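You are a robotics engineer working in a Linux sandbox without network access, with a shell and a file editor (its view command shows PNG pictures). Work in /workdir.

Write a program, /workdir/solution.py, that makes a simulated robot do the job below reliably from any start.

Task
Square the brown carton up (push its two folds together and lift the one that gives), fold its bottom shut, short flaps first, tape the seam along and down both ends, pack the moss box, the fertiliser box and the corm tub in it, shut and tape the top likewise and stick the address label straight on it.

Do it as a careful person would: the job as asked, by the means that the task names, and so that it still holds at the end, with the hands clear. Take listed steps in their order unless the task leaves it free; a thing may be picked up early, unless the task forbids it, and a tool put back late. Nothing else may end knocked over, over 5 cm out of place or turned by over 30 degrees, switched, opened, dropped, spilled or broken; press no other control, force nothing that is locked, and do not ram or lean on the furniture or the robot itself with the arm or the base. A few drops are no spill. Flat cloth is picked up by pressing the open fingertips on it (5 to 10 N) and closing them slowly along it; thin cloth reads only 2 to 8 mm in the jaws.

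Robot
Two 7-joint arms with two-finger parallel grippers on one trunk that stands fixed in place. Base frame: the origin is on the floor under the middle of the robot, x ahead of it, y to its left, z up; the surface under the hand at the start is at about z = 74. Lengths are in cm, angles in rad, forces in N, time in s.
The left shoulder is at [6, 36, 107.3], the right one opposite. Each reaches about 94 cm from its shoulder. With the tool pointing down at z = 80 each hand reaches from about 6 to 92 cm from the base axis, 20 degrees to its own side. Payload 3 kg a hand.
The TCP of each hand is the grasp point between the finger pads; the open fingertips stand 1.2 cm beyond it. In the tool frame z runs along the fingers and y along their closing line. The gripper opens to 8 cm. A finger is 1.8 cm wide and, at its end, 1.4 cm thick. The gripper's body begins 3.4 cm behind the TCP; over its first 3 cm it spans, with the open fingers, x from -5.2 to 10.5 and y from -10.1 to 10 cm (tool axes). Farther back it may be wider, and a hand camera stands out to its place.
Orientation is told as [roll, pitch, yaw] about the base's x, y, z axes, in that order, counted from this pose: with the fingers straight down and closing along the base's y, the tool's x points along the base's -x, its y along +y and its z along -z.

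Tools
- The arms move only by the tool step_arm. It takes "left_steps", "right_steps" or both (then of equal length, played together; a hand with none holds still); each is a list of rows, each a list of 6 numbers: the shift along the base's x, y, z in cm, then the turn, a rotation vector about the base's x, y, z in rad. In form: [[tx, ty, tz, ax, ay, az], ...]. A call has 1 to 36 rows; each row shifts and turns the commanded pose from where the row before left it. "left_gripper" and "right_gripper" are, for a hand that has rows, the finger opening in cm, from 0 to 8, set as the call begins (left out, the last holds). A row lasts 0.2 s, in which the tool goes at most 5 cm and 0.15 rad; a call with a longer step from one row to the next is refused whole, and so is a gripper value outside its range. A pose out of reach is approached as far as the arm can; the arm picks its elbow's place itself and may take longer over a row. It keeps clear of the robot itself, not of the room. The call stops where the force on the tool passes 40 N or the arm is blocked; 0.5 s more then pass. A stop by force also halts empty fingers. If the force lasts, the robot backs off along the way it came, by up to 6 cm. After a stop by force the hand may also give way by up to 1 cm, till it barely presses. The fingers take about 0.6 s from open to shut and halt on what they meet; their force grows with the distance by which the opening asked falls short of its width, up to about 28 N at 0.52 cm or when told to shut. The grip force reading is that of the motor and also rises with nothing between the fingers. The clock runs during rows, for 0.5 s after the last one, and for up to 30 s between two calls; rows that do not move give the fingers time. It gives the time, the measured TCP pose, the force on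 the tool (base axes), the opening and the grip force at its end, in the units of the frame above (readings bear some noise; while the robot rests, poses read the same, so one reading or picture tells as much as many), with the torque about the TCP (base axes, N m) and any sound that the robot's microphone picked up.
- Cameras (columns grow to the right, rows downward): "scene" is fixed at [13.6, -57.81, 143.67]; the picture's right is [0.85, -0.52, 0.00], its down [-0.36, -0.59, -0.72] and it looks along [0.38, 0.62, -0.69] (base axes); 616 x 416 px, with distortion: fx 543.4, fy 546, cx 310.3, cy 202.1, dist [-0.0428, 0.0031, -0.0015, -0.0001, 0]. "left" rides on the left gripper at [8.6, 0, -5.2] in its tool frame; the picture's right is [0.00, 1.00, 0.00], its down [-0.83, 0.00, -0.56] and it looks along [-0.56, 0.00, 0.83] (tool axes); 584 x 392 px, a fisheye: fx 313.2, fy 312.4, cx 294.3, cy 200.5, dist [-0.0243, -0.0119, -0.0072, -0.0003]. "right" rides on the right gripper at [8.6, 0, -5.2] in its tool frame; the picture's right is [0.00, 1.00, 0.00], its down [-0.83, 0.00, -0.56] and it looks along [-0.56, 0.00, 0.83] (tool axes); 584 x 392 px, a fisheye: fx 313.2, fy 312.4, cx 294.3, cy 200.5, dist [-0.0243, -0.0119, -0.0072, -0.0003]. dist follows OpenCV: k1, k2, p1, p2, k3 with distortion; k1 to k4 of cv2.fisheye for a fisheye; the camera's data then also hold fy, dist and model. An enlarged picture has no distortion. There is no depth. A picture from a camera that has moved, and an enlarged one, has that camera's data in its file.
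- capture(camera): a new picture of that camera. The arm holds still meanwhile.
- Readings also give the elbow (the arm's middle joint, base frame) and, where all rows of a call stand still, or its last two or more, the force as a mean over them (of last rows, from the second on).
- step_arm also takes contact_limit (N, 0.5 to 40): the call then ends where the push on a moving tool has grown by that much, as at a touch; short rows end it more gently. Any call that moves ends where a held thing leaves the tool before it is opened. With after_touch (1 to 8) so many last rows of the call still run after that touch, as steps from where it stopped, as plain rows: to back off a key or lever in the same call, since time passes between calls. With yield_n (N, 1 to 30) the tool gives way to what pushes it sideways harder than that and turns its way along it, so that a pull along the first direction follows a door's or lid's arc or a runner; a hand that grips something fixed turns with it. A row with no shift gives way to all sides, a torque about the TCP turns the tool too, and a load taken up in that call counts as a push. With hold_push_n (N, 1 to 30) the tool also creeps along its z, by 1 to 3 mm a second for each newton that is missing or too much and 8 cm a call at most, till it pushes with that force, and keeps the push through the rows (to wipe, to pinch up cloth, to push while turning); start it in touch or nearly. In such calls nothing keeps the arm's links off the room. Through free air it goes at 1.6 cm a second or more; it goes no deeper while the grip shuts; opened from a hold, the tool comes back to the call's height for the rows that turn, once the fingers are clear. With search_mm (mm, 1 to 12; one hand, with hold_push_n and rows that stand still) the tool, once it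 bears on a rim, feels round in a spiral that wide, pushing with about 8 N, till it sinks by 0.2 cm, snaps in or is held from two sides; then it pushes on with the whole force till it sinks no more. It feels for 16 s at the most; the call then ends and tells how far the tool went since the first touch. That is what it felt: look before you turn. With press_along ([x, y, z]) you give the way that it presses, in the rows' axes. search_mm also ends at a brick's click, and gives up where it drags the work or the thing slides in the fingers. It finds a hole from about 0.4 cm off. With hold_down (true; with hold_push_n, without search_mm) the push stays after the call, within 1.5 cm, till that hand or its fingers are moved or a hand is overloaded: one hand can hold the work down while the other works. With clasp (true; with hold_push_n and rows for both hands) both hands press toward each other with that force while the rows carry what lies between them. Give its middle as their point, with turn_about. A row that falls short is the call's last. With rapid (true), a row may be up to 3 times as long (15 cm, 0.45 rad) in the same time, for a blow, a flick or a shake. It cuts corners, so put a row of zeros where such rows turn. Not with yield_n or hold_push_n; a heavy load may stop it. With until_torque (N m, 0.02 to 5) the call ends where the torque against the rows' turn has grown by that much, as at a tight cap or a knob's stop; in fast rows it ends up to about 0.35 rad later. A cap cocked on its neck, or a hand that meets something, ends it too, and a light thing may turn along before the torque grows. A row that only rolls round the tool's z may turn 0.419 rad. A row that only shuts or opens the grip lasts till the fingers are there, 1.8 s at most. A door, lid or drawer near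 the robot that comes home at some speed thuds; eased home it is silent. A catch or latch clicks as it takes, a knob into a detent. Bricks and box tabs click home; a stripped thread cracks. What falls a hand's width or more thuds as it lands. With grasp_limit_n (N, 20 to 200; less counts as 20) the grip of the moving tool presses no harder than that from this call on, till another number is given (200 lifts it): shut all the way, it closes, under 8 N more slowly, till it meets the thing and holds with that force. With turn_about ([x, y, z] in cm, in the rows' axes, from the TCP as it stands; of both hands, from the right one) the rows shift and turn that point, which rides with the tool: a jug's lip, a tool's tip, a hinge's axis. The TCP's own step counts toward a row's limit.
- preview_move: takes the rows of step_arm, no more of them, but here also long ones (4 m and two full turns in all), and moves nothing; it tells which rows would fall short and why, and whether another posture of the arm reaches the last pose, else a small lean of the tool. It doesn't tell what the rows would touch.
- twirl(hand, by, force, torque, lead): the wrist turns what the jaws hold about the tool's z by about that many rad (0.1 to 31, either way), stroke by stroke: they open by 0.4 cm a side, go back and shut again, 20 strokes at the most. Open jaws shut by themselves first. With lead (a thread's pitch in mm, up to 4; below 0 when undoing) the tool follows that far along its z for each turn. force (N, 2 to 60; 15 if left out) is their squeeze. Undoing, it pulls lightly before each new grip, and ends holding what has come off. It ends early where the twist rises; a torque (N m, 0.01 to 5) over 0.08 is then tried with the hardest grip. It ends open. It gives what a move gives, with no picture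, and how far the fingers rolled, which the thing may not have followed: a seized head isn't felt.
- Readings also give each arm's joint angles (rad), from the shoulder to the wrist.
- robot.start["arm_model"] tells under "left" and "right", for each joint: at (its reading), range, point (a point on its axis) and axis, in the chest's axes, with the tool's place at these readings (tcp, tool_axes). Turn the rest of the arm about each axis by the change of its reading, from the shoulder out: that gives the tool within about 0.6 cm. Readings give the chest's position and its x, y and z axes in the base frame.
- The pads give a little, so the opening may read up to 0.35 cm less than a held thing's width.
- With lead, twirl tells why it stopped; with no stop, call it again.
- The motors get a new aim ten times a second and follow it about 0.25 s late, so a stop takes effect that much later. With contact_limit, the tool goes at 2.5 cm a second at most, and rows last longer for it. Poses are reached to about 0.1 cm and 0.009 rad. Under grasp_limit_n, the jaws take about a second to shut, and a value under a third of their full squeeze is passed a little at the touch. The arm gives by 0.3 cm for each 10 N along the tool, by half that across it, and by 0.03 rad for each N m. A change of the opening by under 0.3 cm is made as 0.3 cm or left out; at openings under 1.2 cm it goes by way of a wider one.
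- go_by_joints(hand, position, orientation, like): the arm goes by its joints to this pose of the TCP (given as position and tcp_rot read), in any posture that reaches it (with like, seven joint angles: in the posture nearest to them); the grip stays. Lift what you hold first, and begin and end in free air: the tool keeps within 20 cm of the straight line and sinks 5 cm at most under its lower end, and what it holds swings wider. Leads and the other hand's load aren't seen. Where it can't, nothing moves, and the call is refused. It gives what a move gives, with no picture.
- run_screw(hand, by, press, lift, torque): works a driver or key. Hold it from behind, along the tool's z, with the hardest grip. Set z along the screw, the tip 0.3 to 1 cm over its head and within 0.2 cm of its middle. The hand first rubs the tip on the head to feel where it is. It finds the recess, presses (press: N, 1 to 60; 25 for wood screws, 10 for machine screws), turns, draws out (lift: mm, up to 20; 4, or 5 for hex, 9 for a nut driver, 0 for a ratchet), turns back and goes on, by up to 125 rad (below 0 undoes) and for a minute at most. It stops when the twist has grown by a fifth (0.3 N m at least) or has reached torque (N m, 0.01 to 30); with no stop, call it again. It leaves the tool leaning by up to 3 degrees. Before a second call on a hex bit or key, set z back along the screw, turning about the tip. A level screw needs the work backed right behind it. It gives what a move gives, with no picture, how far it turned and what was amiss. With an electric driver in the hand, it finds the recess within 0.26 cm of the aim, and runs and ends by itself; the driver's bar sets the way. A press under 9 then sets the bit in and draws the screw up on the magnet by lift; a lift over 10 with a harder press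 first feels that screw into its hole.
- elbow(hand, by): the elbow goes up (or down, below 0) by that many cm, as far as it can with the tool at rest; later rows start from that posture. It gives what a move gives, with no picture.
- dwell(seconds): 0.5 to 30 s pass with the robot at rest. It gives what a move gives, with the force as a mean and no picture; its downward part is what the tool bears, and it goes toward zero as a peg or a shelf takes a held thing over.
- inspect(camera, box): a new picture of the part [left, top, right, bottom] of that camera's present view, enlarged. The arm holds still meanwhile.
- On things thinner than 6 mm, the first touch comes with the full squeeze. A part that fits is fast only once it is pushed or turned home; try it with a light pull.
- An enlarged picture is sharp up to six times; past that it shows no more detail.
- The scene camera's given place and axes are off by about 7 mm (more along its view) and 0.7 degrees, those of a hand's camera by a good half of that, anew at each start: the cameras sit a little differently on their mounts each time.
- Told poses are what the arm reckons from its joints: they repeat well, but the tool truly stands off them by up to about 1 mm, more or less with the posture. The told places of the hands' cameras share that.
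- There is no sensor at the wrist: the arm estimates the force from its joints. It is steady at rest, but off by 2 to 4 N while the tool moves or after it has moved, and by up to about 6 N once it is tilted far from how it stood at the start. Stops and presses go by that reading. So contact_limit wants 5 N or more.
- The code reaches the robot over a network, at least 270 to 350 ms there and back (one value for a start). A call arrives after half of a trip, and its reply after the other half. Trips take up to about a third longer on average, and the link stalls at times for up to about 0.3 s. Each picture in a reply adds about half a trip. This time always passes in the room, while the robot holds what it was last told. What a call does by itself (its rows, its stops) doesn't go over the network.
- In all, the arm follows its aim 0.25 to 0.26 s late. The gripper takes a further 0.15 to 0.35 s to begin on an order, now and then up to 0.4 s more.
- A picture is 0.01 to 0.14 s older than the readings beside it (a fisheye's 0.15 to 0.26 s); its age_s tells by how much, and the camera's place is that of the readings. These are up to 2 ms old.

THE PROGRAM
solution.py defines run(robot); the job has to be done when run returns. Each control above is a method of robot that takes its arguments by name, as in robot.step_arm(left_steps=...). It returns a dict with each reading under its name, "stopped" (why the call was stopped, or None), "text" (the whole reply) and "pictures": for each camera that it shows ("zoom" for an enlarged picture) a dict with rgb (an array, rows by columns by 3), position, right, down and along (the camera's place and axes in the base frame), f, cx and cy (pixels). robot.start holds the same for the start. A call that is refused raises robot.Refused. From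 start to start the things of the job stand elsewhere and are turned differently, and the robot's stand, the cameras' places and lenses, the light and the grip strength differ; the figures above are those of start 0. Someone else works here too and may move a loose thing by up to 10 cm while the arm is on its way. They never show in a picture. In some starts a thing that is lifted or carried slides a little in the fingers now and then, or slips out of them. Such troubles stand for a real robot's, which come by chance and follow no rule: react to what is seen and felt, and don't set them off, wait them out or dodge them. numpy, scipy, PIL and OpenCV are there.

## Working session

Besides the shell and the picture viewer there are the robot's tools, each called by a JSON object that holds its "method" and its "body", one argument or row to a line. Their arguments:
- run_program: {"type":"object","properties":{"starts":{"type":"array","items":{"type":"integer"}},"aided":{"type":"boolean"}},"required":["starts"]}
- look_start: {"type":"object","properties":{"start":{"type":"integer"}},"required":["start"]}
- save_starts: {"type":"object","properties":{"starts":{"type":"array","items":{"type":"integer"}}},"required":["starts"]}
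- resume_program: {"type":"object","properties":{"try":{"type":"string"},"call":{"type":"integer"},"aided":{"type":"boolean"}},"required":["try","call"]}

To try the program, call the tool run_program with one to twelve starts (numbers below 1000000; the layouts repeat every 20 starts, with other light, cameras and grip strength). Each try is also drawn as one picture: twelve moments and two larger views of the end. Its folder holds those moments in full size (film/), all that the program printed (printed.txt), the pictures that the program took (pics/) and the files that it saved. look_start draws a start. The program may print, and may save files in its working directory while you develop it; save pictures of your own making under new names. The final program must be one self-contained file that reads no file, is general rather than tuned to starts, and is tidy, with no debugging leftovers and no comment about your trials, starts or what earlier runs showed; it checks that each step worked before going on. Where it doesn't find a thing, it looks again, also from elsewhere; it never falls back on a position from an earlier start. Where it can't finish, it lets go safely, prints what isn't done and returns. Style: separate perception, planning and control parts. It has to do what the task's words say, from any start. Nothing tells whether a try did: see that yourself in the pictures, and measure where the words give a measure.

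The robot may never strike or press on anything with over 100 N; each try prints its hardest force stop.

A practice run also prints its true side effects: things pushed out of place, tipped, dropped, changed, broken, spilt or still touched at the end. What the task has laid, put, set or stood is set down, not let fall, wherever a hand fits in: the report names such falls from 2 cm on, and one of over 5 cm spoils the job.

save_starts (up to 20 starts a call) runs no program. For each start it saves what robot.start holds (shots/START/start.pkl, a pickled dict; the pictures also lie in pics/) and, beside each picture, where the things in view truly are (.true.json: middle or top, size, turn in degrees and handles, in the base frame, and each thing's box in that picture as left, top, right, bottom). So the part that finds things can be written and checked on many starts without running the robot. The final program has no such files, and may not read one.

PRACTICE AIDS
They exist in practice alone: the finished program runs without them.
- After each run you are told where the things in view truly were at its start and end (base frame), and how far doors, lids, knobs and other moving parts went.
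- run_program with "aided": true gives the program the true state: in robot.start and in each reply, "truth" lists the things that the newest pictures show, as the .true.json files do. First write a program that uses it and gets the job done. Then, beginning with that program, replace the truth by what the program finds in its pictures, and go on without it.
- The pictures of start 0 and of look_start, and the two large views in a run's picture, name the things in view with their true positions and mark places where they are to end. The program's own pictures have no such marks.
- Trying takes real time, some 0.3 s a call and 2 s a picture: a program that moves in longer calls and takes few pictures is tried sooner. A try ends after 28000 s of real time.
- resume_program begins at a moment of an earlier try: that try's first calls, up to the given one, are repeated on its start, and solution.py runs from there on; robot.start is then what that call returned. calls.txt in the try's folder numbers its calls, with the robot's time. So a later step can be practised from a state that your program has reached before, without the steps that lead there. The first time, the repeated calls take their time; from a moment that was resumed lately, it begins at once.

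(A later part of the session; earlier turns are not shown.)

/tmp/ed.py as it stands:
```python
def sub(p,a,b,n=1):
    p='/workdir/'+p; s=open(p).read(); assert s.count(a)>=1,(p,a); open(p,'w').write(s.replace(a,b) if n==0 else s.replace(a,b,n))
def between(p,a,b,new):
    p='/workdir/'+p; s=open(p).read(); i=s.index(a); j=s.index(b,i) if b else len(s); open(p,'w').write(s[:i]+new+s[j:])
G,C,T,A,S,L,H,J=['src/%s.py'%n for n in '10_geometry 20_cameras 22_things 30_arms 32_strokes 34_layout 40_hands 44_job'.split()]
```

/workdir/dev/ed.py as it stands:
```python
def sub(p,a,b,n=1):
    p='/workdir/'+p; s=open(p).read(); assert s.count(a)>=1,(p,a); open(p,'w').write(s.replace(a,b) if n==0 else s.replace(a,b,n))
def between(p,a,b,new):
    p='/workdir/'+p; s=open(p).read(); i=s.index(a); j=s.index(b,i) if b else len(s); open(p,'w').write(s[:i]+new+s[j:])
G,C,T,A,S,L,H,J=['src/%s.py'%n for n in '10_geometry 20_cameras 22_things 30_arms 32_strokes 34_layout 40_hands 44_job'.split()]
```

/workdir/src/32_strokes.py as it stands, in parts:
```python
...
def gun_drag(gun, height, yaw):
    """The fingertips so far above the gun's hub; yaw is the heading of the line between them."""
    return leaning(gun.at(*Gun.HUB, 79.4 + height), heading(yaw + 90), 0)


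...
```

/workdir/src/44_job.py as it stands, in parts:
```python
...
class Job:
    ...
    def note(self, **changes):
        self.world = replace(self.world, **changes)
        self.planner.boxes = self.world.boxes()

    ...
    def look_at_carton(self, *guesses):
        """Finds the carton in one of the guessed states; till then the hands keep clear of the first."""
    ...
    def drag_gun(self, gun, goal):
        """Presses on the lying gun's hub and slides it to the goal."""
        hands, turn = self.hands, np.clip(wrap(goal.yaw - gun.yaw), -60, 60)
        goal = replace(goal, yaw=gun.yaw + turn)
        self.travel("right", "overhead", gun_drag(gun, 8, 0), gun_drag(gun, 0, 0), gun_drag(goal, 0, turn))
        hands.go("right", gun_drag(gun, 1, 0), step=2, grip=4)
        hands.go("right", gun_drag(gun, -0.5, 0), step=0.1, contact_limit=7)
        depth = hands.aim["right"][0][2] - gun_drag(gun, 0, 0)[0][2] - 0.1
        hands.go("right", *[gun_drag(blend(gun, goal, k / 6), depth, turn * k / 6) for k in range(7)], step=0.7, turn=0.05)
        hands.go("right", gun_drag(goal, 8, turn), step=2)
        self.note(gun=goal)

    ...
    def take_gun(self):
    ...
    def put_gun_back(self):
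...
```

```bash
cd /workdir; cat src/40_hands.py; cat src/32_strokes.py
```

```text
# ======================================================================================
# Control: the hands
# ======================================================================================

class Hands:
    """Moves the two arms and keeps their latest readings."""

    def __init__(self, robot):
        self.robot = robot
        self.reading = robot.start
        self.planner = Planner(robot.start)
        self.aim = {hand: self.pose(hand) for hand in HANDS}
        self.sounds = []

    def pose(self, hand):
        turn = Rotation.from_euler("xyz", self.reading[hand + "_tcp_rot"]).as_matrix()
        return vec(*self.reading[hand + "_position"]), turn @ TOOL_DOWN

    def joints(self, hand):
        return vec(*self.reading[hand + "_joint angles"])

    def force(self, hand):
        return vec(*self.reading[hand + "_ft_force"])

    def opening(self, hand):
        return self.reading[hand + "_opening"]

    def balls(self, hand):
        return self.planner.balls(hand, self.joints(hand))

    def _note(self, reply):
        self.reading = reply
        for hand in HANDS:
            self.planner.opening[hand] = self.opening(hand)
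        for line in reply["text"].splitlines():
            if line.startswith("heard:"):
                self.sounds += [word.strip() for word in line[len("heard:"):].split(",")]

    def wait(self, seconds):
        self._note(self.robot.dwell(seconds=seconds))

    def _rows(self, paths, step, turn):
        rows = {hand: [] for hand in paths}
        paths = {hand: [self.aim[hand]] + path for hand, path in paths.items()}
        for i in range(max(map(len, paths.values())) - 1):
            legs = {}
            for hand, path in paths.items():
                a, b = path[min(i, len(path) - 1)], path[min(i + 1, len(path) - 1)]
                legs[hand] = np.r_[b[0] - a[0], turn_between(a[1], b[1])]
            size = max(max(np.linalg.norm(leg[:3]) / step, np.linalg.norm(leg[3:]) / turn) for leg in legs.values())
            count = max(1, math.ceil(size - 1e-6))
            for hand, leg in legs.items():
                rows[hand] += [(leg / count).tolist()] * count
        return rows

    def move(self, paths, step=4.0, turn=0.13, grip=None, **options):
        """Plays {hand: poses} together; step (cm) and turn (rad) are the most for one row.

        With a contact_limit it tells whether the hand touched something.
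        """
        rows = self._rows(paths, step, turn)
        if grip is not None:
            options.update({hand + "_gripper": grip for hand in paths})
        for first in range(0, len(next(iter(rows.values()))), 36):
            steps = {hand + "_steps": rows[hand][first:first + 36] for hand in rows}
            self._note(self.robot.step_arm(**steps, **options))
            if self.reading["stopped"]:
                self.aim.update({hand: self.pose(hand) for hand in paths})
                if "contact_limit" in options:
                    return True
                raise Trouble("a move was stopped: " + self.reading["stopped"])
        for hand, path in paths.items():
            self.aim[hand], (position, axes) = path[-1], self.pose(hand)
            give = 1.2 + np.linalg.norm(self.force(hand)) / 15
            twist = np.linalg.norm(turn_between(axes, path[-1][1]))
            if np.linalg.norm(position - path[-1][0]) > give or twist > 0.1:
                self.aim[hand] = self.pose(hand)
                raise Trouble("the %s hand fell short of its aim" % hand)
        return False

    def go(self, hand, *poses, **options):
        return self.move({hand: list(poses)}, **options)

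    def both(self, *pairs, **options):
        """Plays (left pose, right pose) pairs."""
        return self.move({hand: [pair[k] for pair in pairs] for k, hand in enumerate(HANDS)}, **options)

    def grip(self, hand, opening, **options):
        self.go(hand, *[self.aim[hand]] * 6, grip=opening, **options)

    def travel(self, hand, poses, posture):
        """Goes round all obstacles to the first pose, in a posture that suits the poses after it too."""
        start = self.joints(hand)
        for q in self.planner.way(hand, start, poses, [vec(*posture), start], self.balls(other(hand))):
            self._swing(hand, q)
        if np.linalg.norm(self.aim[hand][0] - poses[0][0]) > 0.8:
            self.go(hand, poses[0])

    def park(self, hand, y):
        """Takes the hand up and to its own side of y; the right shoulder also turns out of the left wrist's way."""
        if hand == "left":
            pose, posture = (vec(38, y + 33, 112), TOOL_DOWN), POSTURE["overhead"]
        else:
            pose, posture = self.planner.arms[hand].pose(POSTURE["parked right"]), POSTURE["parked right"]
        if np.linalg.norm(self.aim[hand][0] - pose[0]) > 3:
            self.travel(hand, [pose], posture)

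    def withdraw(self, hand):
        """Gently takes the hand off whatever it touches and lifts it, as far as that goes."""
        for back, up in ((2.5, 1), (3, 6), (0, 10)):
            self.aim[hand] = self.pose(hand)
            if self.aim[hand][0][2] < 104:
                with suppress(Trouble):
                    self.go(hand, shifted(backed(self.aim[hand], back), up * Z), step=0.5, contact_limit=20)

    def _swing(self, hand, q):
        arm = self.planner.arms[hand]
        position, axes = arm.pose(q)
        angles = Rotation.from_matrix(axes @ TOOL_DOWN.T).as_euler("xyz")
        try:
            self._note(self.robot.go_by_joints(hand=hand, position=position.tolist(),
                                               orientation=angles.tolist(), like=q.tolist()))
        except self.robot.Refused:
            start = self.joints(hand)
            count = int(np.abs(q - start).max() / 0.12) + 2
            self.go(hand, *[arm.pose(between) for between in np.linspace(start, q, count)[1:]])
            return
        self.aim[hand] = self.pose(hand)
        if self.reading["stopped"]:
            raise Trouble("a move was stopped: " + self.reading["stopped"])

    def shoot(self, hand):
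        """A picture from the hand's camera, with what is needed to place it."""
        picture = self.robot.capture(camera=hand)["pictures"][hand]
        return Shot(hand, picture, self.pose(hand), self.opening(hand), self.balls(other(hand)))


class Eyes:
    """Takes the hand cameras to viewpoints and turns their pictures into views."""

    def __init__(self, hands):
        self.hands = hands
        self.mounts, self.tables = {}, {}

    def _shots(self, hand, viewpoints):
        shots = []
        for pose in viewpoints:
            try:
                self.hands.travel(hand, [pose], POSTURE["overhead"])
            except NoWay:
                continue
            shots.append(self.hands.shoot(hand))
        return shots

    def _view(self, shot):
        return View(shot, self.mounts[shot.hand], self.tables[shot.hand])

    def survey(self, offset):
        """Views of the whole bench, which also tell how the cameras sit and how they show the table."""
        viewpoints = {hand: [shifted(pose, offset) for pose in survey_viewpoints(hand)] for hand in HANDS}
        self.hands.travel("right", viewpoints["right"][-1:], POSTURE["overhead"])
        shots = {"left": self._shots("left", viewpoints["left"]), "right": self._shots("right", viewpoints["right"][::-1])}
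        if min(map(len, shots.values())) < 3:
            raise Trouble("the bench could not be looked over")
        self.mounts = find_mounts(shots["left"] + shots["right"])
        self.tables = {hand: table_tints(shots[hand]) for hand in HANDS}
        return [self._view(shot) for hand in HANDS for shot in shots[hand]]

    def look(self, hand, *viewpoints):
        """Views from those of the viewpoints that can be reached; without any, from where the hand is."""
        shots = self._shots(hand, viewpoints) if viewpoints else [self.hands.shoot(hand)]
        return [self._view(shot) for shot in shots]
# ======================================================================================
# Planning: the strokes of the job
# ======================================================================================

# Joint angles that suit each kind of stroke; the planner starts its search from them.
POSTURE = {
    "overhead": (0.0, 0.0, 0.0, 2.2, 0.0, 1.0, 0.0),
    "parked right": (1.5, 0.0, -1.9, 2.05, 0.0, 1.1, -0.4),
    "slide left": (0.45, 0.6, 0.15, 2.2, 0.0, 0.35, -0.3),
    "slide right": (0.2, 0.5, 0.1, 2.3, 0.0, 0.3, 1.0),
    "flat left": (0.45, 0.6, 0.15, 2.2, 0.0, 0.35, -1.0),
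    "flat right": (1.0, 0.6, -0.8, 2.45, 1.3, 0.55, 0.9),
    "end left": (0.3, 0.4, 0.3, 2.2, 1.6, 0.7, 0.7),
    "end right": (0.3, 0.5, -0.6, 2.3, 1.3, 1.4, 0.4),
    "near side": (1.0, 0.1, 0.3, 2.4, -1.4, 1.0, -0.8),
    "far side": (0.2, 0.3, 0.0, 1.8, 0.0, 1.5, -3.0),
    "stand up": (0.7, 0.4, 0.5, 2.35, -1.8, 1.1, -0.5),
    "hold shut": (1.7, 1.3, -1.1, 1.5, 0.6, 1.1, 1.7),
    "tape": (-0.1, 0.7, 0.5, 1.2, 0.4, 2.4, 0.2),
    "clasp left": (0.3, 0.5, 0.3, 2.3, 2.2, 1.2, -0.9),
    "clasp right": (0.1, 0.5, -0.5, 2.4, 1.4, 1.8, -0.8),
    "spread left": (1.0, 0.1, 0.3, 2.4, -1.0, 1.0, 0.0),
    "pack, camera left": (0.5, 0.4, 0.3, 1.8, -0.1, 1.3, -0.8),
    "pack, camera right": (1.8, 1.1, -1.5, 1.6, 1.1, 1.5, 1.8),
    "take label": (0.3, 0.4, 0.1, 2.3, -2.3, 0.5, -2.1),
    "lay label": (0.8, 0.5, 0.0, 2.0, 1.6, 0.6, -0.6),
    "press label": (0.3, 0.5, -0.6, 2.3, 1.3, 1.4, -2.7),
}
TIP, EDGE, FINGER, CARD = 1.2, 0.85, 1.4, 0.35


def leaning(point, inward, tilt, edge=0.0, camera_up=True):
    """Fingers tilted from the vertical towards inward, with their upper (+) or lower (-) tip edge at the point."""
    fingers, up = sin(tilt) * inward - cos(tilt) * Z, cos(tilt) * inward + sin(tilt) * Z
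    return point - TIP * fingers - edge * up, axes_zx(fingers, up if camera_up else -up)


def inwards(thing):
    """The ways towards the middle for the left hand and the right hand."""
    return thing.along, -thing.along


def blend(first, second, part):
    start = first.values()[:3]
    x, y, yaw = start + part * (second.values()[:3] - start)
    return replace(first, x=x, y=y, yaw=yaw)


def drag_pair(flat, height):
    """Both hands' fingertips so far above the flat carton."""
    camera_side = heading(flat.yaw + 225)
    return [leaning(flat.at(along, 0, TABLE + top + height), camera_side, 0) for along, top in ((-11, 0.9), (11, 1.1))]


def fold_stop(flat, along, tilt=4.0, height=0.25):
    """The left fingertips against the left fold, which has moved on by along."""
    return leaning(flat.at(along - 16.5, 0, TABLE + height), flat.along, tilt, EDGE, camera_up=False)


def fold_lift(flat, along, height):
    """The right fingertips in the right fold, measured from where the left fold lay."""
    return leaning(flat.at(along - 16.5, 0, TABLE + height), -flat.along, 4, EDGE)


def fold_pair(flat, gap, height):
    """Both hands so far outside the folds."""
    return fold_stop(flat, -gap, height=height), fold_lift(flat, 33 + gap, max(height, 0.9))


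def opening_pairs(flat, span):
    """The left fold is pushed along the table while the right one is lifted, so that the walls rise."""
    stages = [(2, 1.4, 4, 0.25), (8, 1.3, 4, 0.25), (13, 1.0, 4, 0.3), (20, 0.8, 4, 0.35), (30, 0.7, 4, 0.4),
              (40, 0.6, 10, 0.7), (50, 0.5, 17, 0.9), (60, 0.3, 23, 1.05), (70, 0.2, 27, 1.15), (79, 0.1, 27, 1.15)]
    return [(fold_stop(flat, 12.9 - 13 * cos(angle) + squeeze / 2, tilt, height),
             fold_lift(flat, span - squeeze / 2, 0.45 + 13 * sin(angle))) for angle, squeeze, tilt, height in stages]


def wall_arc(flat, span, angle, press=0.0):
    """The right fingertips on the upper right fold as the walls swing to this angle."""
    return fold_lift(flat, span - 13 * cos(79) + 13 * cos(angle), 0.45 + 13 * sin(angle) - press)


def squared(flat):
    return Carton(*flat.at(4.1, 0, 0)[:2], flat.yaw)


def stand_pose(lying, standing, part, lift=0.0):
    """The left hand on the near flap of the left wall, part of the way from lying to standing."""
    now, angle = blend(lying, standing, part), 90 * part
    foot = Carton.MIDDLE[standing.stance] - TABLE + 0.1
    middle = now.at(0, 0, TABLE + Carton.SHORT * cos(angle) + foot * sin(angle) + lift)
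    turn = rotation(-now.along, angle)
    tool = rotation(-now.along, angle - 60) @ axes_zy(-Z, now.along)
    return middle + turn @ (-10.17 * now.along - 9.7 * now.side + 2 * Z), tool


def clasp_pair(standing, lying, part, half_width, lift=0.0):
    """Both hands' fingertips on the short walls, part of the way from standing to lying."""
    now, angle = blend(standing, lying, part), 90 * part
    middle = now.at(0, 0, TABLE + 11.05 * cos(angle) + Carton.SHORT * sin(angle) + lift)
    point = middle + rotation(-now.along, angle) @ (2.5 * Z - 4 * now.side)
    roll, pair = rotation(-now.along, angle - 60), []
    for inward in inwards(now):
        position, axes = leaning(-half_width * inward, inward, 83)
        pair.append((point + roll @ position, roll @ axes))
    return pair


def carry_pair(carton, half_width, lift=0.0):
    """Both hands' fingertips on the short walls of the standing carton; they only hold when nearly square to them."""
    return [leaning(carton.middle + (3.0 + lift) * Z - half_width * inward, inward, 80, EDGE) for inward in inwards(carton)]


def flap_pose(hinge, inward, angle, radius, tilt, camera_up=True):
    """Fingertips that roll on a flap's outer face without sliding; their lower edge bears at the radius."""
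    along, face = sin(angle) * inward + cos(angle) * Z, sin(angle) * Z - cos(angle) * inward
    if angle > 90 - tilt:
        return leaning(hinge + radius * along + CARD * face, inward, tilt, -EDGE, camera_up)
    if angle >= -tilt:
        return leaning(hinge + (radius + 2 * EDGE) * along + CARD * face, inward, tilt, EDGE, camera_up)
    rim = leaning(hinge + Carton.FLAP * along + CARD * face, inward, tilt, EDGE, camera_up)
    return backed(rim, radius + 2 * EDGE - Carton.FLAP)


def short_flap_pair(carton, angle, radius, tilt, limits=(180, 180)):
    return [flap_pose(carton.middle + 4.2 * Z - 10 * inward, inward, min(angle, limit), radius, tilt)
            for inward, limit in zip(inwards(carton), limits)]


def short_flap_holder(carton, height, back=2.7):
    """The right hand with one finger at the tip of each short flap."""
    return leaning(carton.middle + (4.55 + height) * Z + back * carton.side, -carton.side, 15, -EDGE, camera_up=False)


def near_flap_pose(carton, angle, radius=3.9):
    tilt = np.interp(angle, [45, 94], [70, 64])
    return flap_pose(carton.middle + 4.55 * Z - 6.5 * carton.side, carton.side, angle, radius, tilt)


def far_flap_pose(carton, angle):
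    hinge = carton.middle + 4.55 * Z + 6.5 * carton.side - 3 * carton.along
    return flap_pose(hinge, -carton.side, angle, 3.8, np.interp(angle, [-57, 0], [5, 20]), camera_up=False)


def spread_pair(carton, angle, lift=0.0):
    """Both hands hooked inside the long flaps."""
    pair = []
    for inward, last_tilt in ((carton.side, 18), (-carton.side, 0)):
        along, face = sin(angle) * inward + cos(angle) * Z, cos(angle) * inward - sin(angle) * Z
        point = carton.middle + (4.55 + lift) * Z - 6.5 * inward + 5 * along + 0.2 * face
        pair.append(leaning(point, inward, np.interp(angle, [-80, 0, 22], [last_tilt, 28, 30]), -EDGE, camera_up=False))
    return pair


def seam_point(carton, along, height, side=0.0):
    return carton.middle + (4.8 + height) * Z + along * carton.along + side * carton.side


def seam_holder(carton, height, along=5.0, side=0.0, turn=35.0):
    """The open left hand with one finger on each long flap, aslant so that the gun can pass."""
    return leaning(seam_point(carton, along, height, side), yawed(turn) @ carton.side, 52, -EDGE, camera_up=False)


def end_holder(carton, height, side=-4.4):
    """The open left hand beside the laid tape."""
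    return seam_holder(carton, height, -4.4, side, 10)


def holder_change(carton):
    """The left hand's way from the seam to where it waits for the gun to pass."""
    return [seam_holder(carton, 3, 5, -2, 20), seam_holder(carton, 4, 2, -6, 10), end_holder(carton, 4, -8)]


# The gun is gripped next to its roll, with the hand tilted so that the handle rests against the camera.
GUN_GRIP, GUN_TILT, GUN_WIDTH = vec(-4.2, -1.72, 0.0), 17.0, 2.2
GUN_AXES = np.column_stack([(-cos(GUN_TILT), 0, sin(GUN_TILT)), Y, (-sin(GUN_TILT), 0, -cos(GUN_TILT))])
ROLLER = GUN_AXES @ vec(18.35, -3.28, 0.0)
GUN_BALLS = placed(np.array(
    row_of_balls((-14, -1.7, 0), (-3, -1.7, 0), 1.6, 6) + row_of_balls((14.2, -5, -1.7), (14.2, -5, 1.7), 1.3, 3)
    + row_of_balls((-2, -2, -1.3), (12, -3.5, -1.3), 1.6, 7)
    + [np.r_[point, 2.9] for point in disc(vec(*Gun.HUB, 0), 3)[::3]]), (-GUN_AXES @ GUN_GRIP, GUN_AXES))

# The roller's way as (along, height over the top, the gun's lean): up the left wall, along the seam, down the right wall.
TAPE_START = [(-13.5, 4, 16), (-13.3, -3.8, 13), (-12.3, -3.8, 10)]
TAPE_UP = [(-10.5, -3.8, 10), (-10.5, -1.2, 10)]
TAPE_CORNER = [(-10.5, 0, 10), (-10.7, 0.5, 10), (-10.5, 1.0, 10), (-9.3, 1.0, 8), (-8, 0.8, 8)]
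TAPE_ALONG = [(-5.5, 0.8, 8), (8.5, 0.8, 10)]
# Past the right corner the roller only grazes the carton; pressed there, it would jam and prise the jaws open.
TAPE_OVER = [(10.3 + radius * sin(turn), radius * cos(turn) - 0.05, 10 + turn / 2)
             for turn, radius in ((0, 0.9), (22, 0.9), (45, 1.0), (68, 1.15), (90, 1.25))]
TAPE_DOWN = [(11.45, -1.3, 62), (10.75, -1.8, 68), (10.7, -4.6, 70)]
TAPE_CUT = [(11.35, -4.6, lean) for lean in (55, 45, 38, 33, 29, 25)]
TAPE_AWAY = [(13, -4.6, 25), (16, -3, 25), (17, 6, 25)]


def gun_grip(gun, height=0.0):
    return gun.at(*GUN_GRIP[:2], 76.9 + height), yawed(gun.yaw) @ GUN_AXES.T


def gun_drag(gun, height, yaw):
    """The fingertips so far above the gun's hub; yaw is the heading of the line between them."""
    return leaning(gun.at(*Gun.HUB, 79.4 + height), heading(yaw + 90), 0)


def gun_waiting(gun):
    """The held gun over the table, high and far enough out for the left arm to pass in front of the robot."""
    return gun_grip(replace(gun, x=62.0, yaw=0.0), 32)


def tape_poses(carton, stations, longer=0.0):
    """Tool poses for the roller's stations; the roller stands so much farther from the jaws than usual."""
    poses = []
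    for along, height, lean in stations:
        nose = -cos(lean) * Z - sin(lean) * carton.along
        roll = sin(lean) * Z - cos(lean) * carton.along
        tool = np.column_stack([nose, roll, np.cross(nose, roll)]) @ GUN_AXES.T
        poses.append((seam_point(carton, along, height) - tool @ ROLLER - longer * nose, tool))
    return poses


# Where each of the goods goes: its place along the carton and the height that it rests at.
PACKING = {"moss box": (4.0, 74.8), "fertiliser box": (4.0, 78.8), "corm tub": (-4.0, 74.8)}


def pack_pose(carton, along, z):
    """The hand over the carton's long axis, its camera over the other half."""
    return carton.at(along, 0, z), axes_zx(-Z, -np.sign(along) * carton.along)


LABEL_BALLS = np.array(row_of_balls((0, 0, 3), (0, 0, 7), 3.2, 3))


def label_grip(label):
    """The jaws, tilted to clear the table, round the end of the label that juts from the feeder."""
    fingers = cos(40) * label.along - sin(40) * Z
    return label.at(-1.43, 0, label.z + 0.4) - (1.35 + TIP) * fingers, axes_zx(fingers, -label.side)


def label_spot(carton):
    """Where the label is to lie: on the near half of the top, along the seam."""
    x, y, z = seam_point(carton, 0, 0, -3.2)
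    return Label(x, y, carton.yaw, z)


def label_lay(spot, height=0.0):
    """The held label slants down so that its free third lies on the spot."""
    fingers = cos(46) * spot.along - sin(46) * Z
    return spot.at(1.43, 0, spot.z + height) - 5.1 * fingers, axes_zx(fingers, -spot.side)


def label_press(spot, along, height, tilt=42.0):
    return leaning(spot.at(along, 0, spot.z + height), -spot.along, tilt, -EDGE, camera_up=False)
```

```bash
cd /workdir; cat dev/tail.py | head -120; cat build; ls runs | tail -5; head -c 3000 runs/090*/log.txt
```

```text
# ---------------- DEV TAIL ----------------
import os, pickle, sys, traceback, base64, time as _time
_L=open('log.txt','w')
def log(*a):
    _L.write(' '.join(map(str,a))+'\n'); _L.flush()
print=lambda *a: log('PRINT',*a)
def _f(v,n=1): return '('+' '.join('%.*f'%(n,x) for x in v)+')'
class _D: n=0; truth={}; shots=[]; fits=[]; last={}; stage=''
class _Proxy:
    def __init__(s,r): s._r=r; s.start=r.start; s.Refused=r.Refused
    def __getattr__(s,name):
        fn=getattr(s._r,name)
        def call(**k):
            try: rep=fn(**k)
            except s._r.Refused as e:
                log('  REFUSED',name,str(e)[:120]); raise
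            _D.n+=1
            fr=sys._getframe(1); chain=[]
            while fr:
                if type(fr.f_locals.get('self')).__name__=='Job' or fr.f_code.co_name=='roll': chain.append('%s:%d'%(fr.f_code.co_name,fr.f_lineno-JOB_LINE))
                fr=fr.f_back
            heard=[l[6:].strip() for l in rep.get('text','').splitlines() if l.startswith('heard:')]
            hs=[h for h in HANDS if h+'_steps' in k or k.get('hand')==h or k.get('camera')==h]
            txt="" if name in("capture","preview_move") else ' '.join('%s%s F%s o%.2f'%(h[0].upper(),_f(rep[h+'_position']),_f(rep[h+'_ft_force'],0),rep[h+'_opening']) for h in (hs or HANDS))
            if name=='go_by_joints': txt+=' q'+_f(rep[hs[0]+'_joint angles'])
            n0=_D.n
            if name in('step_arm','dwell') and chain and any(c.split(':')[0] in PEEK for c in chain[:1+(chain[0][:4]=='roll')]):
                T={}
                for cam in('left','right','scene'):
                    r2=s._r.capture(camera=cam); _D.n+=1; T.update({x['name']:x for x in r2.get('truth') or []})
                    cv2.imwrite('p%d%s.png'%(n0,cam[0]),r2['pictures'][cam]['rgb'][:,:,::-1])
                try: t=true_of(T,Carton(0,0,0)); txt+=' |%s y%.0f %s'%(_f(t[0][:2]),t[1],t[2])
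                except Exception: pass
                for nm in PEEK_THINGS:
                    if nm in T: txt+=' |%s%s y%.0f t%s'%(nm[:4],_f(T[nm]['centre']),T[nm]['yaw'],T[nm]['tilt'])
            if 'M' in PEEK and name!='capture': txt+=' M'+_f(rep[(hs or HANDS)[-1]+'_moment'],2)
            log('  #%d %s %s %s'%(n0,name[:4],'' if not chain else chain[0] if chain[0][:4]!='roll' or len(chain)<2 else chain[1],txt),*(['STOP',rep['stopped'][:70]] if rep.get('stopped') else []),*heard)
            if name=='capture':
                _D.truth=rep.get('truth') or []
                for x in _D.truth:
                    if x['name'] in GOODS or x['name'] in('green tape gun','label feeder','brown carton'):
                        c=vec(*x['centre']); o=_D.last.get(x['name'])
                        if o is not None and np.linalg.norm(c-o)>0.5 and x['name']!='brown carton': log('  MOVED',x['name'],_f(o),'->',_f(c))
                        _D.last[x['name']]=c
            return rep
        return call
_shoot=Hands.shoot
def shoot(s,hand):
    sh=_shoot(s,hand); sh.n=_D.n; sh.truth=_D.truth
    _D.shots.append(dict(n=sh.n,hand=hand,picture=sh.picture,tool=sh.tool,opening=sh.opening,partner=sh.partner,truth=sh.truth,stage=_D.stage)); return sh
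Hands.shoot=shoot
def true_of(T,thing):
    g=lambda n:T.get('brown carton '+n); C=lambda x:vec(*x['centre'])
    if isinstance(thing,(Carton,FlatCarton)):
        e=None
        for n,s in (('front top flap',1),('front bottom flap',-1),('back top flap',-1),('back bottom flap',1)):
            if g(n): e=s*unit(g(n)['axis']); break
        if e is None: return None
        yaw=math.degrees(math.atan2(e[1],e[0])); t=None
        for n in ('left wall','right wall','back wall'):
            if g(n): t=-unit(g(n)['axis'])
        if isinstance(thing,FlatCarton): m=C(T['brown carton'])+6.5*e
        elif g('left wall') and g('right wall'): m=(C(g('left wall'))+C(g('right wall')))/2
        elif 'brown carton' in T and g('back wall'): m=(C(T['brown carton'])+C(g('back wall')))/2
        else: return None
        fl=' '.join(b[0].upper()+','.join('%d'%round(g(a+' '+b+' flap')['now']) if g(a+' '+b+' flap') else '?' for a in('left','right','front','back')) for b in('top','bottom'))
        return m,yaw,'z%.1f w%s %s'%(m[2],g('left wall') and round(g('left wall')['now']),fl),180
    name={Gun:'green tape gun',Feeder:'label feeder',Label:'address label'}.get(type(thing)) or thing.name
    if name not in T: return None
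    x=T[name]; yaw=x['yaw']+(90 if x['size'][0]<x['size'][1] or isinstance(thing,Feeder) else 0)
    return C(x),yaw,'z%.1f tilt%s'%(x['centre'][2],x['tilt']),360 if isinstance(thing,Gun) else 90 if isinstance(thing,Feeder) else 180
_fit=fit_outline
def fit_outline(views,colour,guesses,*a,**k):
    r=_fit(views,colour,guesses,*a,**k)
    T={x['name']:x for v in views for x in v.shot.truth}; th=r or guesses[0]
    try: t=true_of(T,th)
    except Exception as e: t=None
    txt=''
    if t: d=vec(th.x,th.y,0)-t[0]; txt='ERR %.2f %.2f %.1f | %s'%(d@th.along,d@th.side,wrap(th.yaw-t[1],t[3]),t[2])
    log('  FIT',type(th).__name__,getattr(th,'name','')[:4],'None' if r is None else _f(th.values()),'v%d'%len(views),txt)
    _D.fits.append(dict(ns=[v.shot.n for v in views],colour=colour,guesses=[(type(g).__name__,dict(g.__dict__)) for g in guesses],a=a,k=k,stage=_D.stage))
    return r
_share=coloured_share
def coloured_share(views,colour,points):
    r=_share(views,colour,points); log('  SHARE',colour,'%.2f'%r); return r
_unt=untaped_parts
def untaped_parts(c,views):
    prof=[]
    def D(p,q,n): return np.nanmax([-1]+[warmth(v,p,n)-warmth(v,q,n) for v in views])
    for inw in inwards(c):
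        top=c.middle+4.8*Z-Carton.LONG*inw; W=lambda d,s:patch(top-d*Z+s*c.side,0.1*Z,0.5*c.side)
        prof.append('%.1f'%(0.25*sum(D(W(d,0),W(d,4.8),-inw)>0.09 for d in np.arange(0.125,8,0.25))))
    W=lambda a,s:patch(c.middle+4.8*Z+a*c.along+s*c.side,0.5*c.along,0.05*c.side)
    mid=['%.1f'%np.mean([s for s in np.arange(-5,5,0.2) if D(W(a,s),W(a,5.8),Z)>0.15] or [9]) for a in(-8,8)]
    r=_unt(c,views); log('  TAPE down',*prof,'off',*mid,r); return r
def _pack(o):
    if isinstance(o,(Thing,World,Bench,Box,Grip)): return ('@',type(o).__name__,_pack(o.__dict__))
    if isinstance(o,Stage): return ('$','SQUARING' if o is SQUARING else 'BOTTOM' if o is BOTTOM else 'TOP' if o is TOP else 'TURNING')
    if isinstance(o,dict): return {_pack(k):_pack(v) for k,v in o.items()}
    if isinstance(o,list): return [_pack(v) for v in o]
    return o
def _unpack(o):
    if isinstance(o,tuple) and len(o) and isinstance(o[0],str) and o[0]=='@':
        x=object.__new__(globals()[o[1]]); x.__dict__.update(_unpack(o[2])); return x
    if isinstance(o,tuple) and len(o) and isinstance(o[0],str) and o[0]=='$': return globals()[o[1]]
    if isinstance(o,dict): return {_unpack(k):_unpack(v) for k,v in o.items()}
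    if isinstance(o,list): return [_unpack(v) for v in o]
    return o
_JOB=[]
_steps=Job.steps
class _Stop(BaseException): pass
def steps(job):
    _JOB.append(job); out=[]; first=0
    if RESUME:
        st=_unpack(pickle.loads(base64.b64decode(RESUME))); first=st['k']; _D.n=st['n']
        job.__dict__.update(st['job']); job.held=job.lost=None; job.eyes.mounts,job.eyes.tables=st['eyes']; job.planner.__init__(st['start']); job.note()
    for k,(name,fn) in enumerate(_steps(job)):
        def step(k=k,name=name,fn=fn):
#!/usr/bin/env python3
"""./build final | ./build [last step] [run dir, step to resume from]"""
import glob,sys,base64,pickle,os
s='\n\n'.join(open(f).read().strip()+'\n' for f in sorted(glob.glob('/workdir/src/*.py')))
a=sys.argv[1:]
if a[:1]!=['final']:
    res=None
    if len(a)>1:
        raw=open('/workdir/runs/%s/state%s.pkl'%(a[1],a[2]),'rb').read(); res=base64.b64encode(raw).decode(); print('call',pickle.loads(raw)['n'])
    s+='\nPEEK=%r\nPEEK_THINGS=%r\nJOB_LINE=%d'%(os.environ.get('PEEK','').split(),[x for x in os.environ.get('THINGS','').split(',') if x],s[:s.index('# Control: the job')].count('\n')-1)
    s+='\nSTRICT=%r'%bool(os.environ.get('STRICT'))
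    s+='\nLAST=%s\nRESUME=%r\n'%(a[0] if a else 99,res)+open('/workdir/dev/tail.py').read()
if os.environ.get('EXP'): s+='\n'+open(os.environ['EXP']).read()
open('/workdir/solution.py','w').write(s)
compile(s,'solution.py','exec')
import subprocess
os.makedirs('/tmp/smoke',exist_ok=True)
subprocess.run(['python3','-c',"""
import runpy,pickle
class Done(BaseException): pass
class R:
    class Refused(Exception): pass
    start=pickle.load(open('/workdir/shots/0/start.pkl','rb'))
    def __getattr__(s,n):
        def f(**k): raise Done
        return f
try: runpy.run_path('/workdir/solution.py')['run'](R()); print('SMOKE: no call', open('log.txt').read()[-600:])
except Done: print('smoke ok')
"""],cwd='/tmp/smoke')
089_start156
089_start157
089_start158
089_start159
090_start131
  #183 go_b views_round:52 L(48.2 -6.8 111.8) F(2 1 0) o4.99 q(0.5 0.2 0.4 1.7 -0.1 1.3 -0.7)
  #184 capt views_round:52 
  #185 go_b views_round:52 L(38.1 -12.6 111.8) F(1 3 -0) o4.99 q(0.5 0.1 0.5 1.8 -0.0 1.3 0.5)
  #186 capt views_round:52 
  #187 go_b park:36 L(38.0 14.5 112.0) F(2 1 -1) o4.99 q(0.3 -0.6 0.3 2.5 0.2 1.2 0.5)
  #188 go_b views_round:52 R(50.2 -30.1 111.8) F(0 -0 -1) o4.96 q(0.2 -0.3 -0.0 2.3 -0.0 1.2 -1.6)
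  #189 capt views_round:52 
  #190 go_b views_round:52 R(39.2 -26.1 111.8) F(1 1 -0) o4.96 q(0.2 -0.6 0.1 2.5 0.0 1.3 -0.5)
  #191 capt views_round:52 
  #192 go_b park:36 R(50.9 -37.0 106.5) F(-2 2 -0) o4.96 q(0.8 -0.3 -0.8 2.3 0.0 1.2 -0.4)
  #193 go_b park:36 R(56.5 -57.4 107.7) F(1 1 -0) o4.96 q(1.4 -0.0 -1.7 2.0 -0.0 1.1 -0.4)
  FIT Carton  (49.5 -18.1 -85.7 0.0 90.0 90.0 53.2 52.1) v4 ERR 0.05 0.05 0.3 | z85.1 w90 T?,0,6,0 B87,87,52,50
  #194 go_b hover_over_gun:449 R(48.3 -48.9 97.7) F(-0 -1 -0) o4.96 q(-0.1 -0.1 -0.1 2.5 -0.2 0.9 -0.7)
  #195 capt hover_over_gun:449 
  FIT Gun  (57.7 -56.4 23.6) v1 ERR -0.07 0.17 0.6 | z76.9 tilt0
  #196 go_b travel:28 R(60.7 -54.1 88.6) F(-1 1 2) o4.96 q(-0.1 0.4 -0.2 2.1 0.1 0.7 1.2)
  #197 step drag_gun:438 R(60.8 -54.0 81.6) F(0 1 -1) o3.97
  #198 step drag_gun:439 R(60.8 -54.0 80.6) F(0 2 2) o3.97 STOP stopped in row 14 (right hand): the force on the tool changed by as mu
  #199 step drag_gun:441 R(63.5 -45.8 80.6) F(-2 -1 5) o3.97
  #200 step drag_gun:442 R(63.4 -45.7 88.5) F(1 1 -0) o3.97
  #201 go_b hover_over_gun:449 R(48.4 -45.0 104.9) F(0 0 -1) o3.97 q(-0.1 -0.2 -0.1 2.3 -0.0 1.2 0.0)
  #202 capt hover_over_gun:449 
  MOVED green tape gun (57.8 -56.5 76.9) -> (58.4 -51.2 76.9)
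  FIT Gun  (58.4 -51.0 12.0) v1 ERR -0.00 0.16 0.0 | z76.9 tilt0
  #203 go_b travel:28 R(61.8 -49.4 88.6) F(-1 1 2) o3.97 q(-0.1 0.3 -0.2 2.1 0.1 0.7 1.3)
  #204 step drag_gun:438 R(61.8 -49.3 81.6) F(0 -0 0) o3.97
  #205 step drag_gun:439 R(61.8 -49.3 80.6) F(0 -1 0) o3.97 STOP stopped in row 14 (right hand): the force on the tool changed by as mu
  #206 step drag_gun:441 R(63.5 -45.7 80.6) F(-2 -1 3) o3.97
  #207 step drag_gun:442 R(63.5 -45.7 88.6) F(-1 0 -1) o3.97
  #208 go_b hover_over_gun:449 R(52.3 -49.0 97.7) F(1 0 -0) o3.97 q(-0.1 -0.0 -0.1 2.3 -0.1 1.0 -0.7)
  #209 capt hover_over_gun:449 
  MOVED green tape gun (58.4 -51.2 76.9) -> (59.1 -50.1 76.9)
  FIT Gun  (59.1 -50.0 12.2) v1 ERR -0.03 0.10 0.2 | z76.9 tilt0
  #210 go_b travel:28 R(62.5 -48.2 88.6) F(-1 1 1) o3.97 q(0.0 0.4 -0.2 2.1 0.1 0.7 1.3)
  #211 step drag_gun:438 R(62.4 -48.4 81.6) F(-1 2 -0) o3.97
  #212 step drag_gun:439 R(62.5 -48.5 80.6) F(1 2 2) o3.97 STOP stopped in row 13 (right hand): the force on the tool changed by as mu
  #213 step drag_gun:441 R(62.8 -47.6 80.6) F(-1 2 2) o3.97 STOP stopped in row 4 (right hand): the force on the tool passed its limit 
PRINT Trouble while trying to exp: a move was stopped: stopped in row 4 (right hand): the force on the tool passed its limit at 40 N (the readings are from after the
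```

```bash
cd /workdir; python3 - <<'E'
exec(open('/workdir/dev/ed.py').read())
sub(J,"gun_drag(gun, 0, 0)[0][2] - 0.1\n","gun_drag(gun, 0, 0)[0][2] - 0.35\n")
E
sed -n 120,200p dev/tail.py; grep -n "class Gun" -A32 src/22_things.py; cat > /tmp/e1.py <<'E'
def exp(job):
    job.gun_home=job.world.gun; job.note(gun=replace(job.world.gun,x=55.7,y=-46.4))
    job.look_at_carton(job.world.carton)
    job.take_gun()
    job.put_gun_back()
    raise _Stop
E
STRICT=1 PEEK="drag_gun" EXP=/tmp/e1.py ./build 99 085_start131 6
```

```text
        def step(k=k,name=name,fn=fn):
            if k>LAST: raise _Stop
            _D.stage=name; log('STEP',k,name,'call',_D.n,'t=%.0f'%job.hands.reading['t'])
            if k and not os.path.exists('state%d.pkl'%k): pickle.dump(_pack(dict(k=k,n=_D.n,start=_JOB[1],eyes=(job.eyes.mounts,job.eyes.tables),job={a:b for a,b in job.__dict__.items() if a not in('hands','planner','eyes','views','states')})),open('state%d.pkl'%k,'wb'))
            try: fn()
            except Trouble as e:
                if STRICT: log('TROUBLE',k,e); raise _Stop
                raise
            if k==1: log('  PLACES',[_f(p.values()[:3]) for p in job.places.values()])
        if k>=first: out.append((name,step))
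    _JOB.append(st['start'] if RESUME else {k:job.hands.robot.start[k] for k in('arm_model','chest position','chest axes')})
    return [('exp',lambda:exp(job))] if 'exp' in globals() else out
Job.steps=steps
_run=run
def run(robot):
    if RESUME: robot.start.update(pickle.loads(base64.b64decode(RESUME))['start'])
    try: _run(_Proxy(robot)); log('END')
    except _Stop: log('END (limit)')
    except Exception: log('CRASH',traceback.format_exc()[-700:])
    for sh in _D.shots:
        cv2.imwrite('s%d.png'%sh['n'],sh['picture']['rgb'][:,:,::-1]); sh['picture']={k:v for k,v in sh['picture'].items() if k!='rgb'}
    pickle.dump(dict(shots=_D.shots,fits=_D.fits,eyes=(_JOB[0].eyes.mounts,_JOB[0].eyes.tables)),open('data.pkl','wb'))
220:class Gun(Thing):
221-    """The tape gun lying on its side, its first axis from the handle to the nose."""
222-    HUB = (3.72, 0.92)
223-
224-    def solids(self):
225-        handle = upright_box(*self.at(-8.7, -1.72, 0)[:2], self.yaw, 12.4, 2.1, 2.9, floor=75.45)
226-        return [handle.corners(), disc(self.at(*self.HUB, 79.4), 3.65)]
227-
228-    def boxes(self):
229-        parts = [(-8.7, -1.7, 12.8, 2.2, 4.5), (*self.HUB, 10.8, 4.6, 5.6), (*self.HUB, 4.6, 10.8, 5.6),
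230-                 (*self.HUB, 8.4, 8.4, 5.8), (11.5, -4.0, 8.2, 4.4, 5.5)]
231-        return [upright_box(*self.at(u, v, 0)[:2], self.yaw, *size) for u, v, *size in parts]
232-
233-
234-class Feeder(Thing):
235-    """The label feeder, its first axis from the peel bar to the back."""
236-
237-    def solids(self):
238-        return [self.boxes()[0].corners()]
239-
240-    def boxes(self):
241-        label = self.label()
242-        return [upright_box(self.x, self.y, self.yaw, 11.8, 12.0, 7.5),
243-                upright_box(label.x, label.y, self.yaw, Label.LENGTH, Label.WIDTH, 7.5)]
244-
245-    def label(self):
246-        """Where it offers its label."""
247-        return Label(*self.at(-3.95, 0, 0)[:2], self.yaw)
248-
249-
250-@dataclass
251-class Label(Thing):
252-    """The flat label, its first axis along its length."""
smoke ok
call 182
```

{"method": "resume_program", "body": {
  "try": "085_start131",
  "call": 262,
  "aided": true
}}

```text
start 131: the program ran to its end; ended at 759 s after 100 calls; force stops 0; side effects: none; picture: runs/091_start131/film.png
truly, at the start (base frame, cm): brown carton middle [52.1, -9.2, 74.2], turned -88.0 degrees; moss box middle [44.0, 16.6, 76.0], turned 12.0 degrees; brown carton inside top [48.2, -9.4, 80.8], turned -88.0 degrees; fertiliser box middle [56.5, 11.8, 75.5], turned -96.0 degrees; corm tub middle [45.4, 6.5, 76.6], turned -26.0 degrees; address label middle [66.3, 11.2, 81.5], turned -83.0 degrees; brown carton back wall middle [52.7, -22.2, 75.0], turned to 178.0 degrees (shut 90.0, open 0.0); brown carton back bottom flap middle [44.8, -22.6, 75.0], turned to 0.0 degrees (shut 90.0, open 0.0); brown carton back top flap middle [60.6, -21.9, 75.0], turned to 0.0 degrees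 (shut 90.0, open 0.0); label feeder middle [70.3, 11.7, 77.7], turned -83.0 degrees; brown carton front bottom flap middle [44.3, -9.6, 74.2], turned to 0.0 degrees (shut 90.0, open 0.0); green tape gun middle [59.9, -46.8, 76.9], turned -1.0 degrees; brown carton left wall middle [52.0, -5.7, 74.8], turned to 2.0 degrees (shut 90.0, open 0.0); brown carton front top flap middle [60.0, -8.9, 74.2], turned to 0.0 degrees (shut 90.0, open 0.0); brown carton left bottom flap middle [44.5, -6.1, 74.8], turned to 0.0 degrees (shut 90.0, open 0.0); brown carton left top flap middle [59.5, -5.4, 74.8], turned to 0.0 degrees (shut 90.0, open 0.0)
truly, at the end (base frame, cm): brown carton middle [42.8, -18.6, 85.1], turned -86.0 degrees; moss box middle [44.0, 16.6, 76.0], turned 12.0 degrees; fertiliser box middle [56.5, 11.8, 75.5], turned -96.0 degrees; corm tub middle [45.4, 6.5, 76.6], turned -26.0 degrees; address label middle [66.3, 11.2, 81.5], turned -83.0 degrees; green tape gun middle [53.8, -48.8, 76.9], turned -1.0 degrees; seedling pot middle [50.3, -66.4, 78.0], turned -173.0 degrees; seedling pot middle [58.0, -64.5, 78.0], turned -170.0 degrees; brown carton right wall middle [50.2, -28.2, 85.1], turned to 90.0 degrees (shut 90.0, open 0.0); square post middle [66.7, -64.5, 83.2], turned -90.0 degrees; light module middle [44.6, -70.2, 74.9], turned 90.0 degrees; brown carton right top flap middle [50.2, -28.2, 77.6], turned to 0.0 degrees (shut 90.0, open 0.0); brown carton right bottom flap middle [50.0, -24.9, 89.5], turned to 86.7 degrees (shut 90.0, open 0.0); post holder middle [70.0, -64.5, 75.4], turned -90.0 degrees; square post middle [73.3, -64.5, 83.2], turned -90.0 degrees; brown carton front bottom flap middle [45.4, -18.4, 91.7], turned to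 51.9 degrees (shut 90.0, open 0.0)
truly, parts that move: brown carton back wall turns from 90 (shut) to 0 (open) degrees: 178 at the start, 90 to 178 on the way, 90 at the end; brown carton back bottom flap turns from 90 (shut) to 0 (open) degrees: 0 at the start, 0 to 50.4 on the way, 50.4 at the end; brown carton back top flap turns from 90 (shut) to 0 (open) degrees: 0 at the start, -0.1 to 0 on the way, -0.1 at the end; brown carton front bottom flap turns from 90 (shut) to 0 (open) degrees: 0 at the start, 0 to 51.9 on the way, 51.9 at the end; brown carton left wall turns from 90 (shut) to 0 (open) degrees: 2 at the start, 2 to 90 on the way, 90 at the end; brown carton front top flap turns from 90 (shut) to 0 (open) degrees: 0 at the start, 0 to 6 on the way, 6 at the end; brown carton left bottom flap turns from 90 (shut) to 0 (open) degrees: 0 at the start, 0 to 86.6 on the way, 86.6 at the end; brown carton left top flap turns from 90 (shut) to 0 (open) degrees: 0 at the start, 0 to 0 on the way, 0 at the end
```

```bash
cd /workdir; sed -n '13,200p' runs/091*/log.txt | cut -c1-150 | grep -v capt | head -50
```

```text
  #194 go_b hover_over_gun:449 R(48.4 -48.8 97.7) F(-0 -1 0) o4.96 q(-0.1 -0.1 -0.2 2.4 -0.2 0.9 -0.7)
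  FIT Gun  (57.8 -56.4 23.4) v1 ERR 0.00 0.10 0.4 | z76.9 tilt0
  #196 go_b travel:28 R(60.8 -54.1 88.6) F(-1 1 1) o4.96 q(-0.1 0.4 -0.2 2.1 0.1 0.7 1.2)
  #197 step drag_gun:438 R(60.8 -54.0 81.6) F(0 2 -2) o3.97
  #201 step drag_gun:439 R(60.8 -54.0 80.6) F(0 3 -0) o3.97 STOP stopped in row 14 (right hand): the force on the tool changed by as mu
  #205 step drag_gun:441 R(63.5 -45.8 80.6) F(-3 -2 9) o3.97 |(49.5 -18.1) y-86 z85.1 wNone T?,0,?,0 B?,87,?,?
  #209 step drag_gun:442 R(63.5 -45.7 88.6) F(-0 1 -3) o3.97 |(49.5 -18.1) y-86 z85.1 wNone T?,0,?,? B?,87,?,50
  #213 go_b hover_over_gun:449 R(48.5 -45.0 104.9) F(1 0 -1) o3.97 q(-0.1 -0.2 -0.1 2.3 -0.0 1.2 0.0)
  MOVED green tape gun (57.8 -56.5 76.9) -> (59.7 -47.1 76.9)
  FIT Gun  (59.7 -47.0 1.5) v1 ERR -0.04 0.08 0.5 | z76.9 tilt0
  #215 go_b travel:28 R(55.5 -48.9 85.9) F(-1 -0 0) o3.97 q(-0.3 0.2 0.1 2.5 0.5 0.1 -0.7)
  FIT Gun  (59.8 -47.1 1.5) v1 ERR 0.11 0.01 0.5 | z76.9 tilt0
  #217 step take_gun:468 R(55.4 -48.7 79.8) F(1 -0 -0) o4.46
  #218 step take_gun:469 R(55.5 -48.8 76.9) F(0 0 1) o4.46
  #219 step take_gun:471 R(55.5 -48.8 76.9) F(0 -0 1) o2.20
  #220 step take_gun:477 R(55.4 -48.8 79.8) F(1 1 -5) o2.20
  #221 step take_gun:478 R(55.5 -48.8 86.1) F(0 -0 -2) o2.20
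  #222 go_b travel:28 R(55.4 -48.8 85.9) F(0 0 -0) o0.00 q(-0.3 0.2 0.1 2.5 0.5 0.1 -0.7) STOP stopped (right hand): the held thing left the tool; the
PRINT Trouble while trying to exp: a move was stopped: stopped (right hand): the held thing left the tool; the commanded pose is now the measured one.
  #223 step get_clear:664 R(54.7 -48.8 89.3) F(0 0 -1) o0.00
  #224 step get_clear:664 R(53.8 -48.8 98.0) F(1 2 -2) o0.00
  #225 step get_clear:664 R(53.8 -48.8 108.1) F(0 1 -2) o0.00
  #226 go_b park:36 R(55.8 -52.2 104.9) F(-1 1 -1) o0.00 q(0.6 -0.1 -0.9 2.3 0.1 0.9 -0.4)
  #227 go_b park:36 R(56.5 -57.3 107.7) F(0 2 -2) o0.00 q(1.2 -0.0 -1.6 2.1 -0.0 1.1 -0.4)
  #228 go_b views_round:52 L(48.3 -6.8 111.7) F(1 1 -2) o4.99 q(0.5 0.2 0.4 1.7 -0.1 1.3 -0.7)
  MOVED green tape gun (59.7 -47.1 76.9) -> (61.1 -51.0 76.9)
  #230 go_b views_round:52 L(38.1 -12.7 111.8) F(2 2 -1) o4.99 q(0.5 0.1 0.5 1.8 -0.0 1.3 0.5)
  #232 go_b park:36 L(37.9 14.5 112.0) F(2 -1 0) o4.99 q(0.3 -0.6 0.3 2.5 0.2 1.2 0.4)
  #233 go_b views_round:52 R(50.2 -30.1 111.8) F(2 0 1) o0.00 q(0.2 -0.3 -0.0 2.3 -0.0 1.2 -1.6)
  #235 go_b views_round:52 R(39.2 -26.1 111.8) F(1 1 -0) o0.00 q(0.2 -0.6 0.1 2.5 0.0 1.3 -0.5)
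  #237 go_b park:36 R(51.0 -37.0 106.5) F(-1 2 -2) o0.00 q(0.8 -0.3 -0.9 2.3 0.0 1.2 -0.4)
  #238 go_b park:36 R(56.4 -57.3 107.8) F(-1 1 0) o0.00 q(1.3 0.0 -1.7 2.0 0.0 1.1 -0.4)
  FIT Carton  (49.5 -18.0 -86.0 1.1 90.0 90.0 54.0 51.4) v4 ERR -0.01 0.05 -0.0 | z85.1 w90 T0,0,6,0 B87,87,52,50
  #239 go_b views_round:52 L(49.7 -6.3 111.7) F(1 2 -2) o4.99 q(0.4 0.2 0.4 1.7 -0.1 1.3 -0.8)
  #241 go_b views_round:52 L(39.5 -12.0 111.8) F(2 1 1) o4.99 q(0.5 0.1 0.5 1.8 -0.0 1.3 0.5)
  #243 go_b park:36 L(38.0 15.0 112.0) F(1 2 0) o4.99 q(0.3 -0.6 0.3 2.5 0.2 1.2 0.4)
  #244 go_b views_round:52 R(51.4 -29.7 111.8) F(1 -1 -0) o0.00 q(0.2 -0.3 -0.0 2.3 -0.0 1.2 -1.6)
  #246 go_b views_round:52 R(40.4 -25.4 111.8) F(2 1 -0) o0.00 q(0.2 -0.6 0.1 2.5 0.1 1.3 -0.4)
  #248 go_b park:36 R(51.6 -36.9 106.6) F(0 2 0) o0.00 q(0.8 -0.3 -0.8 2.3 0.1 1.2 -0.4)
  #249 go_b park:36 R(56.5 -57.3 107.8) F(0 1 -0) o0.00 q(1.4 -0.0 -1.8 2.0 0.0 1.1 -0.4)
  FIT Carton  (49.5 -18.0 -86.0 -0.9 90.0 90.0 55.1 51.8) v4 ERR -0.05 0.02 -0.0 | z85.1 w90 T0,0,6,0 B87,87,52,50
  #250 go_b hover_over_gun:449 R(48.3 -48.8 97.7) F(0 -0 2) o0.00 q(-0.1 -0.1 -0.1 2.5 -0.2 0.9 -0.7)
  FIT Gun  (61.0 -50.9 13.9) v1 ERR -0.03 0.12 -0.1 | z76.9 tilt0
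  #252 go_b travel:28 R(64.5 -49.1 88.5) F(-1 0 0) o0.00 q(-0.0 0.4 -0.2 2.0 0.1 0.7 1.3)
  #253 step drag_gun:438 R(64.4 -49.1 81.7) F(-0 1 -0) o4.00
  #257 step drag_gun:439 R(64.4 -49.1 80.6) F(0 1 0) o4.00 STOP stopped in row 15 (right hand): the force on the tool changed by as mu
  #261 step drag_gun:441 R(57.7 -47.9 80.6) F(5 -1 8) o3.94 |(49.5 -18.1) y-86 z85.1 wNone T?,0,?,0 B?,87,?,?
  #265 step drag_gun:442 R(57.5 -47.9 88.6) F(-1 2 -0) o4.00
  #269 go_b hover_over_gun:449 R(42.5 -47.1 105.0) F(2 -0 -2) o4.00 q(-0.1 -0.4 -0.1 2.5 -0.1 1.2 -0.1)
  MOVED green tape gun (61.1 -51.0 76.9) -> (54.0 -48.9 76.9)
```

```bash
cd /workdir; cp -r src bak/src_091; ./build 99; cat sm
```

```text
smoke ok
#!/bin/bash
# ./sm run... : summary
for r in "$@"; do for d in /workdir/runs/$r*; do echo "== $(basename $d) none:$(grep -c 'FIT.*None v' $d/log.txt) $(grep 'TAPE' $d/log.txt | sed 's/  TAPE down//; s/ \[\]/;/; s/ off//' | tr '\n' ' ')"; grep -E "TROUBLE|CRASH|PRINT|Error" $d/log.txt | sed 's/PRINT Trouble while trying to/T:/; s/a move was stopped: stopped//; s/PRINT //' | cut -c1-${W:-110} | uniq -c | cut -c7-; done; done
```

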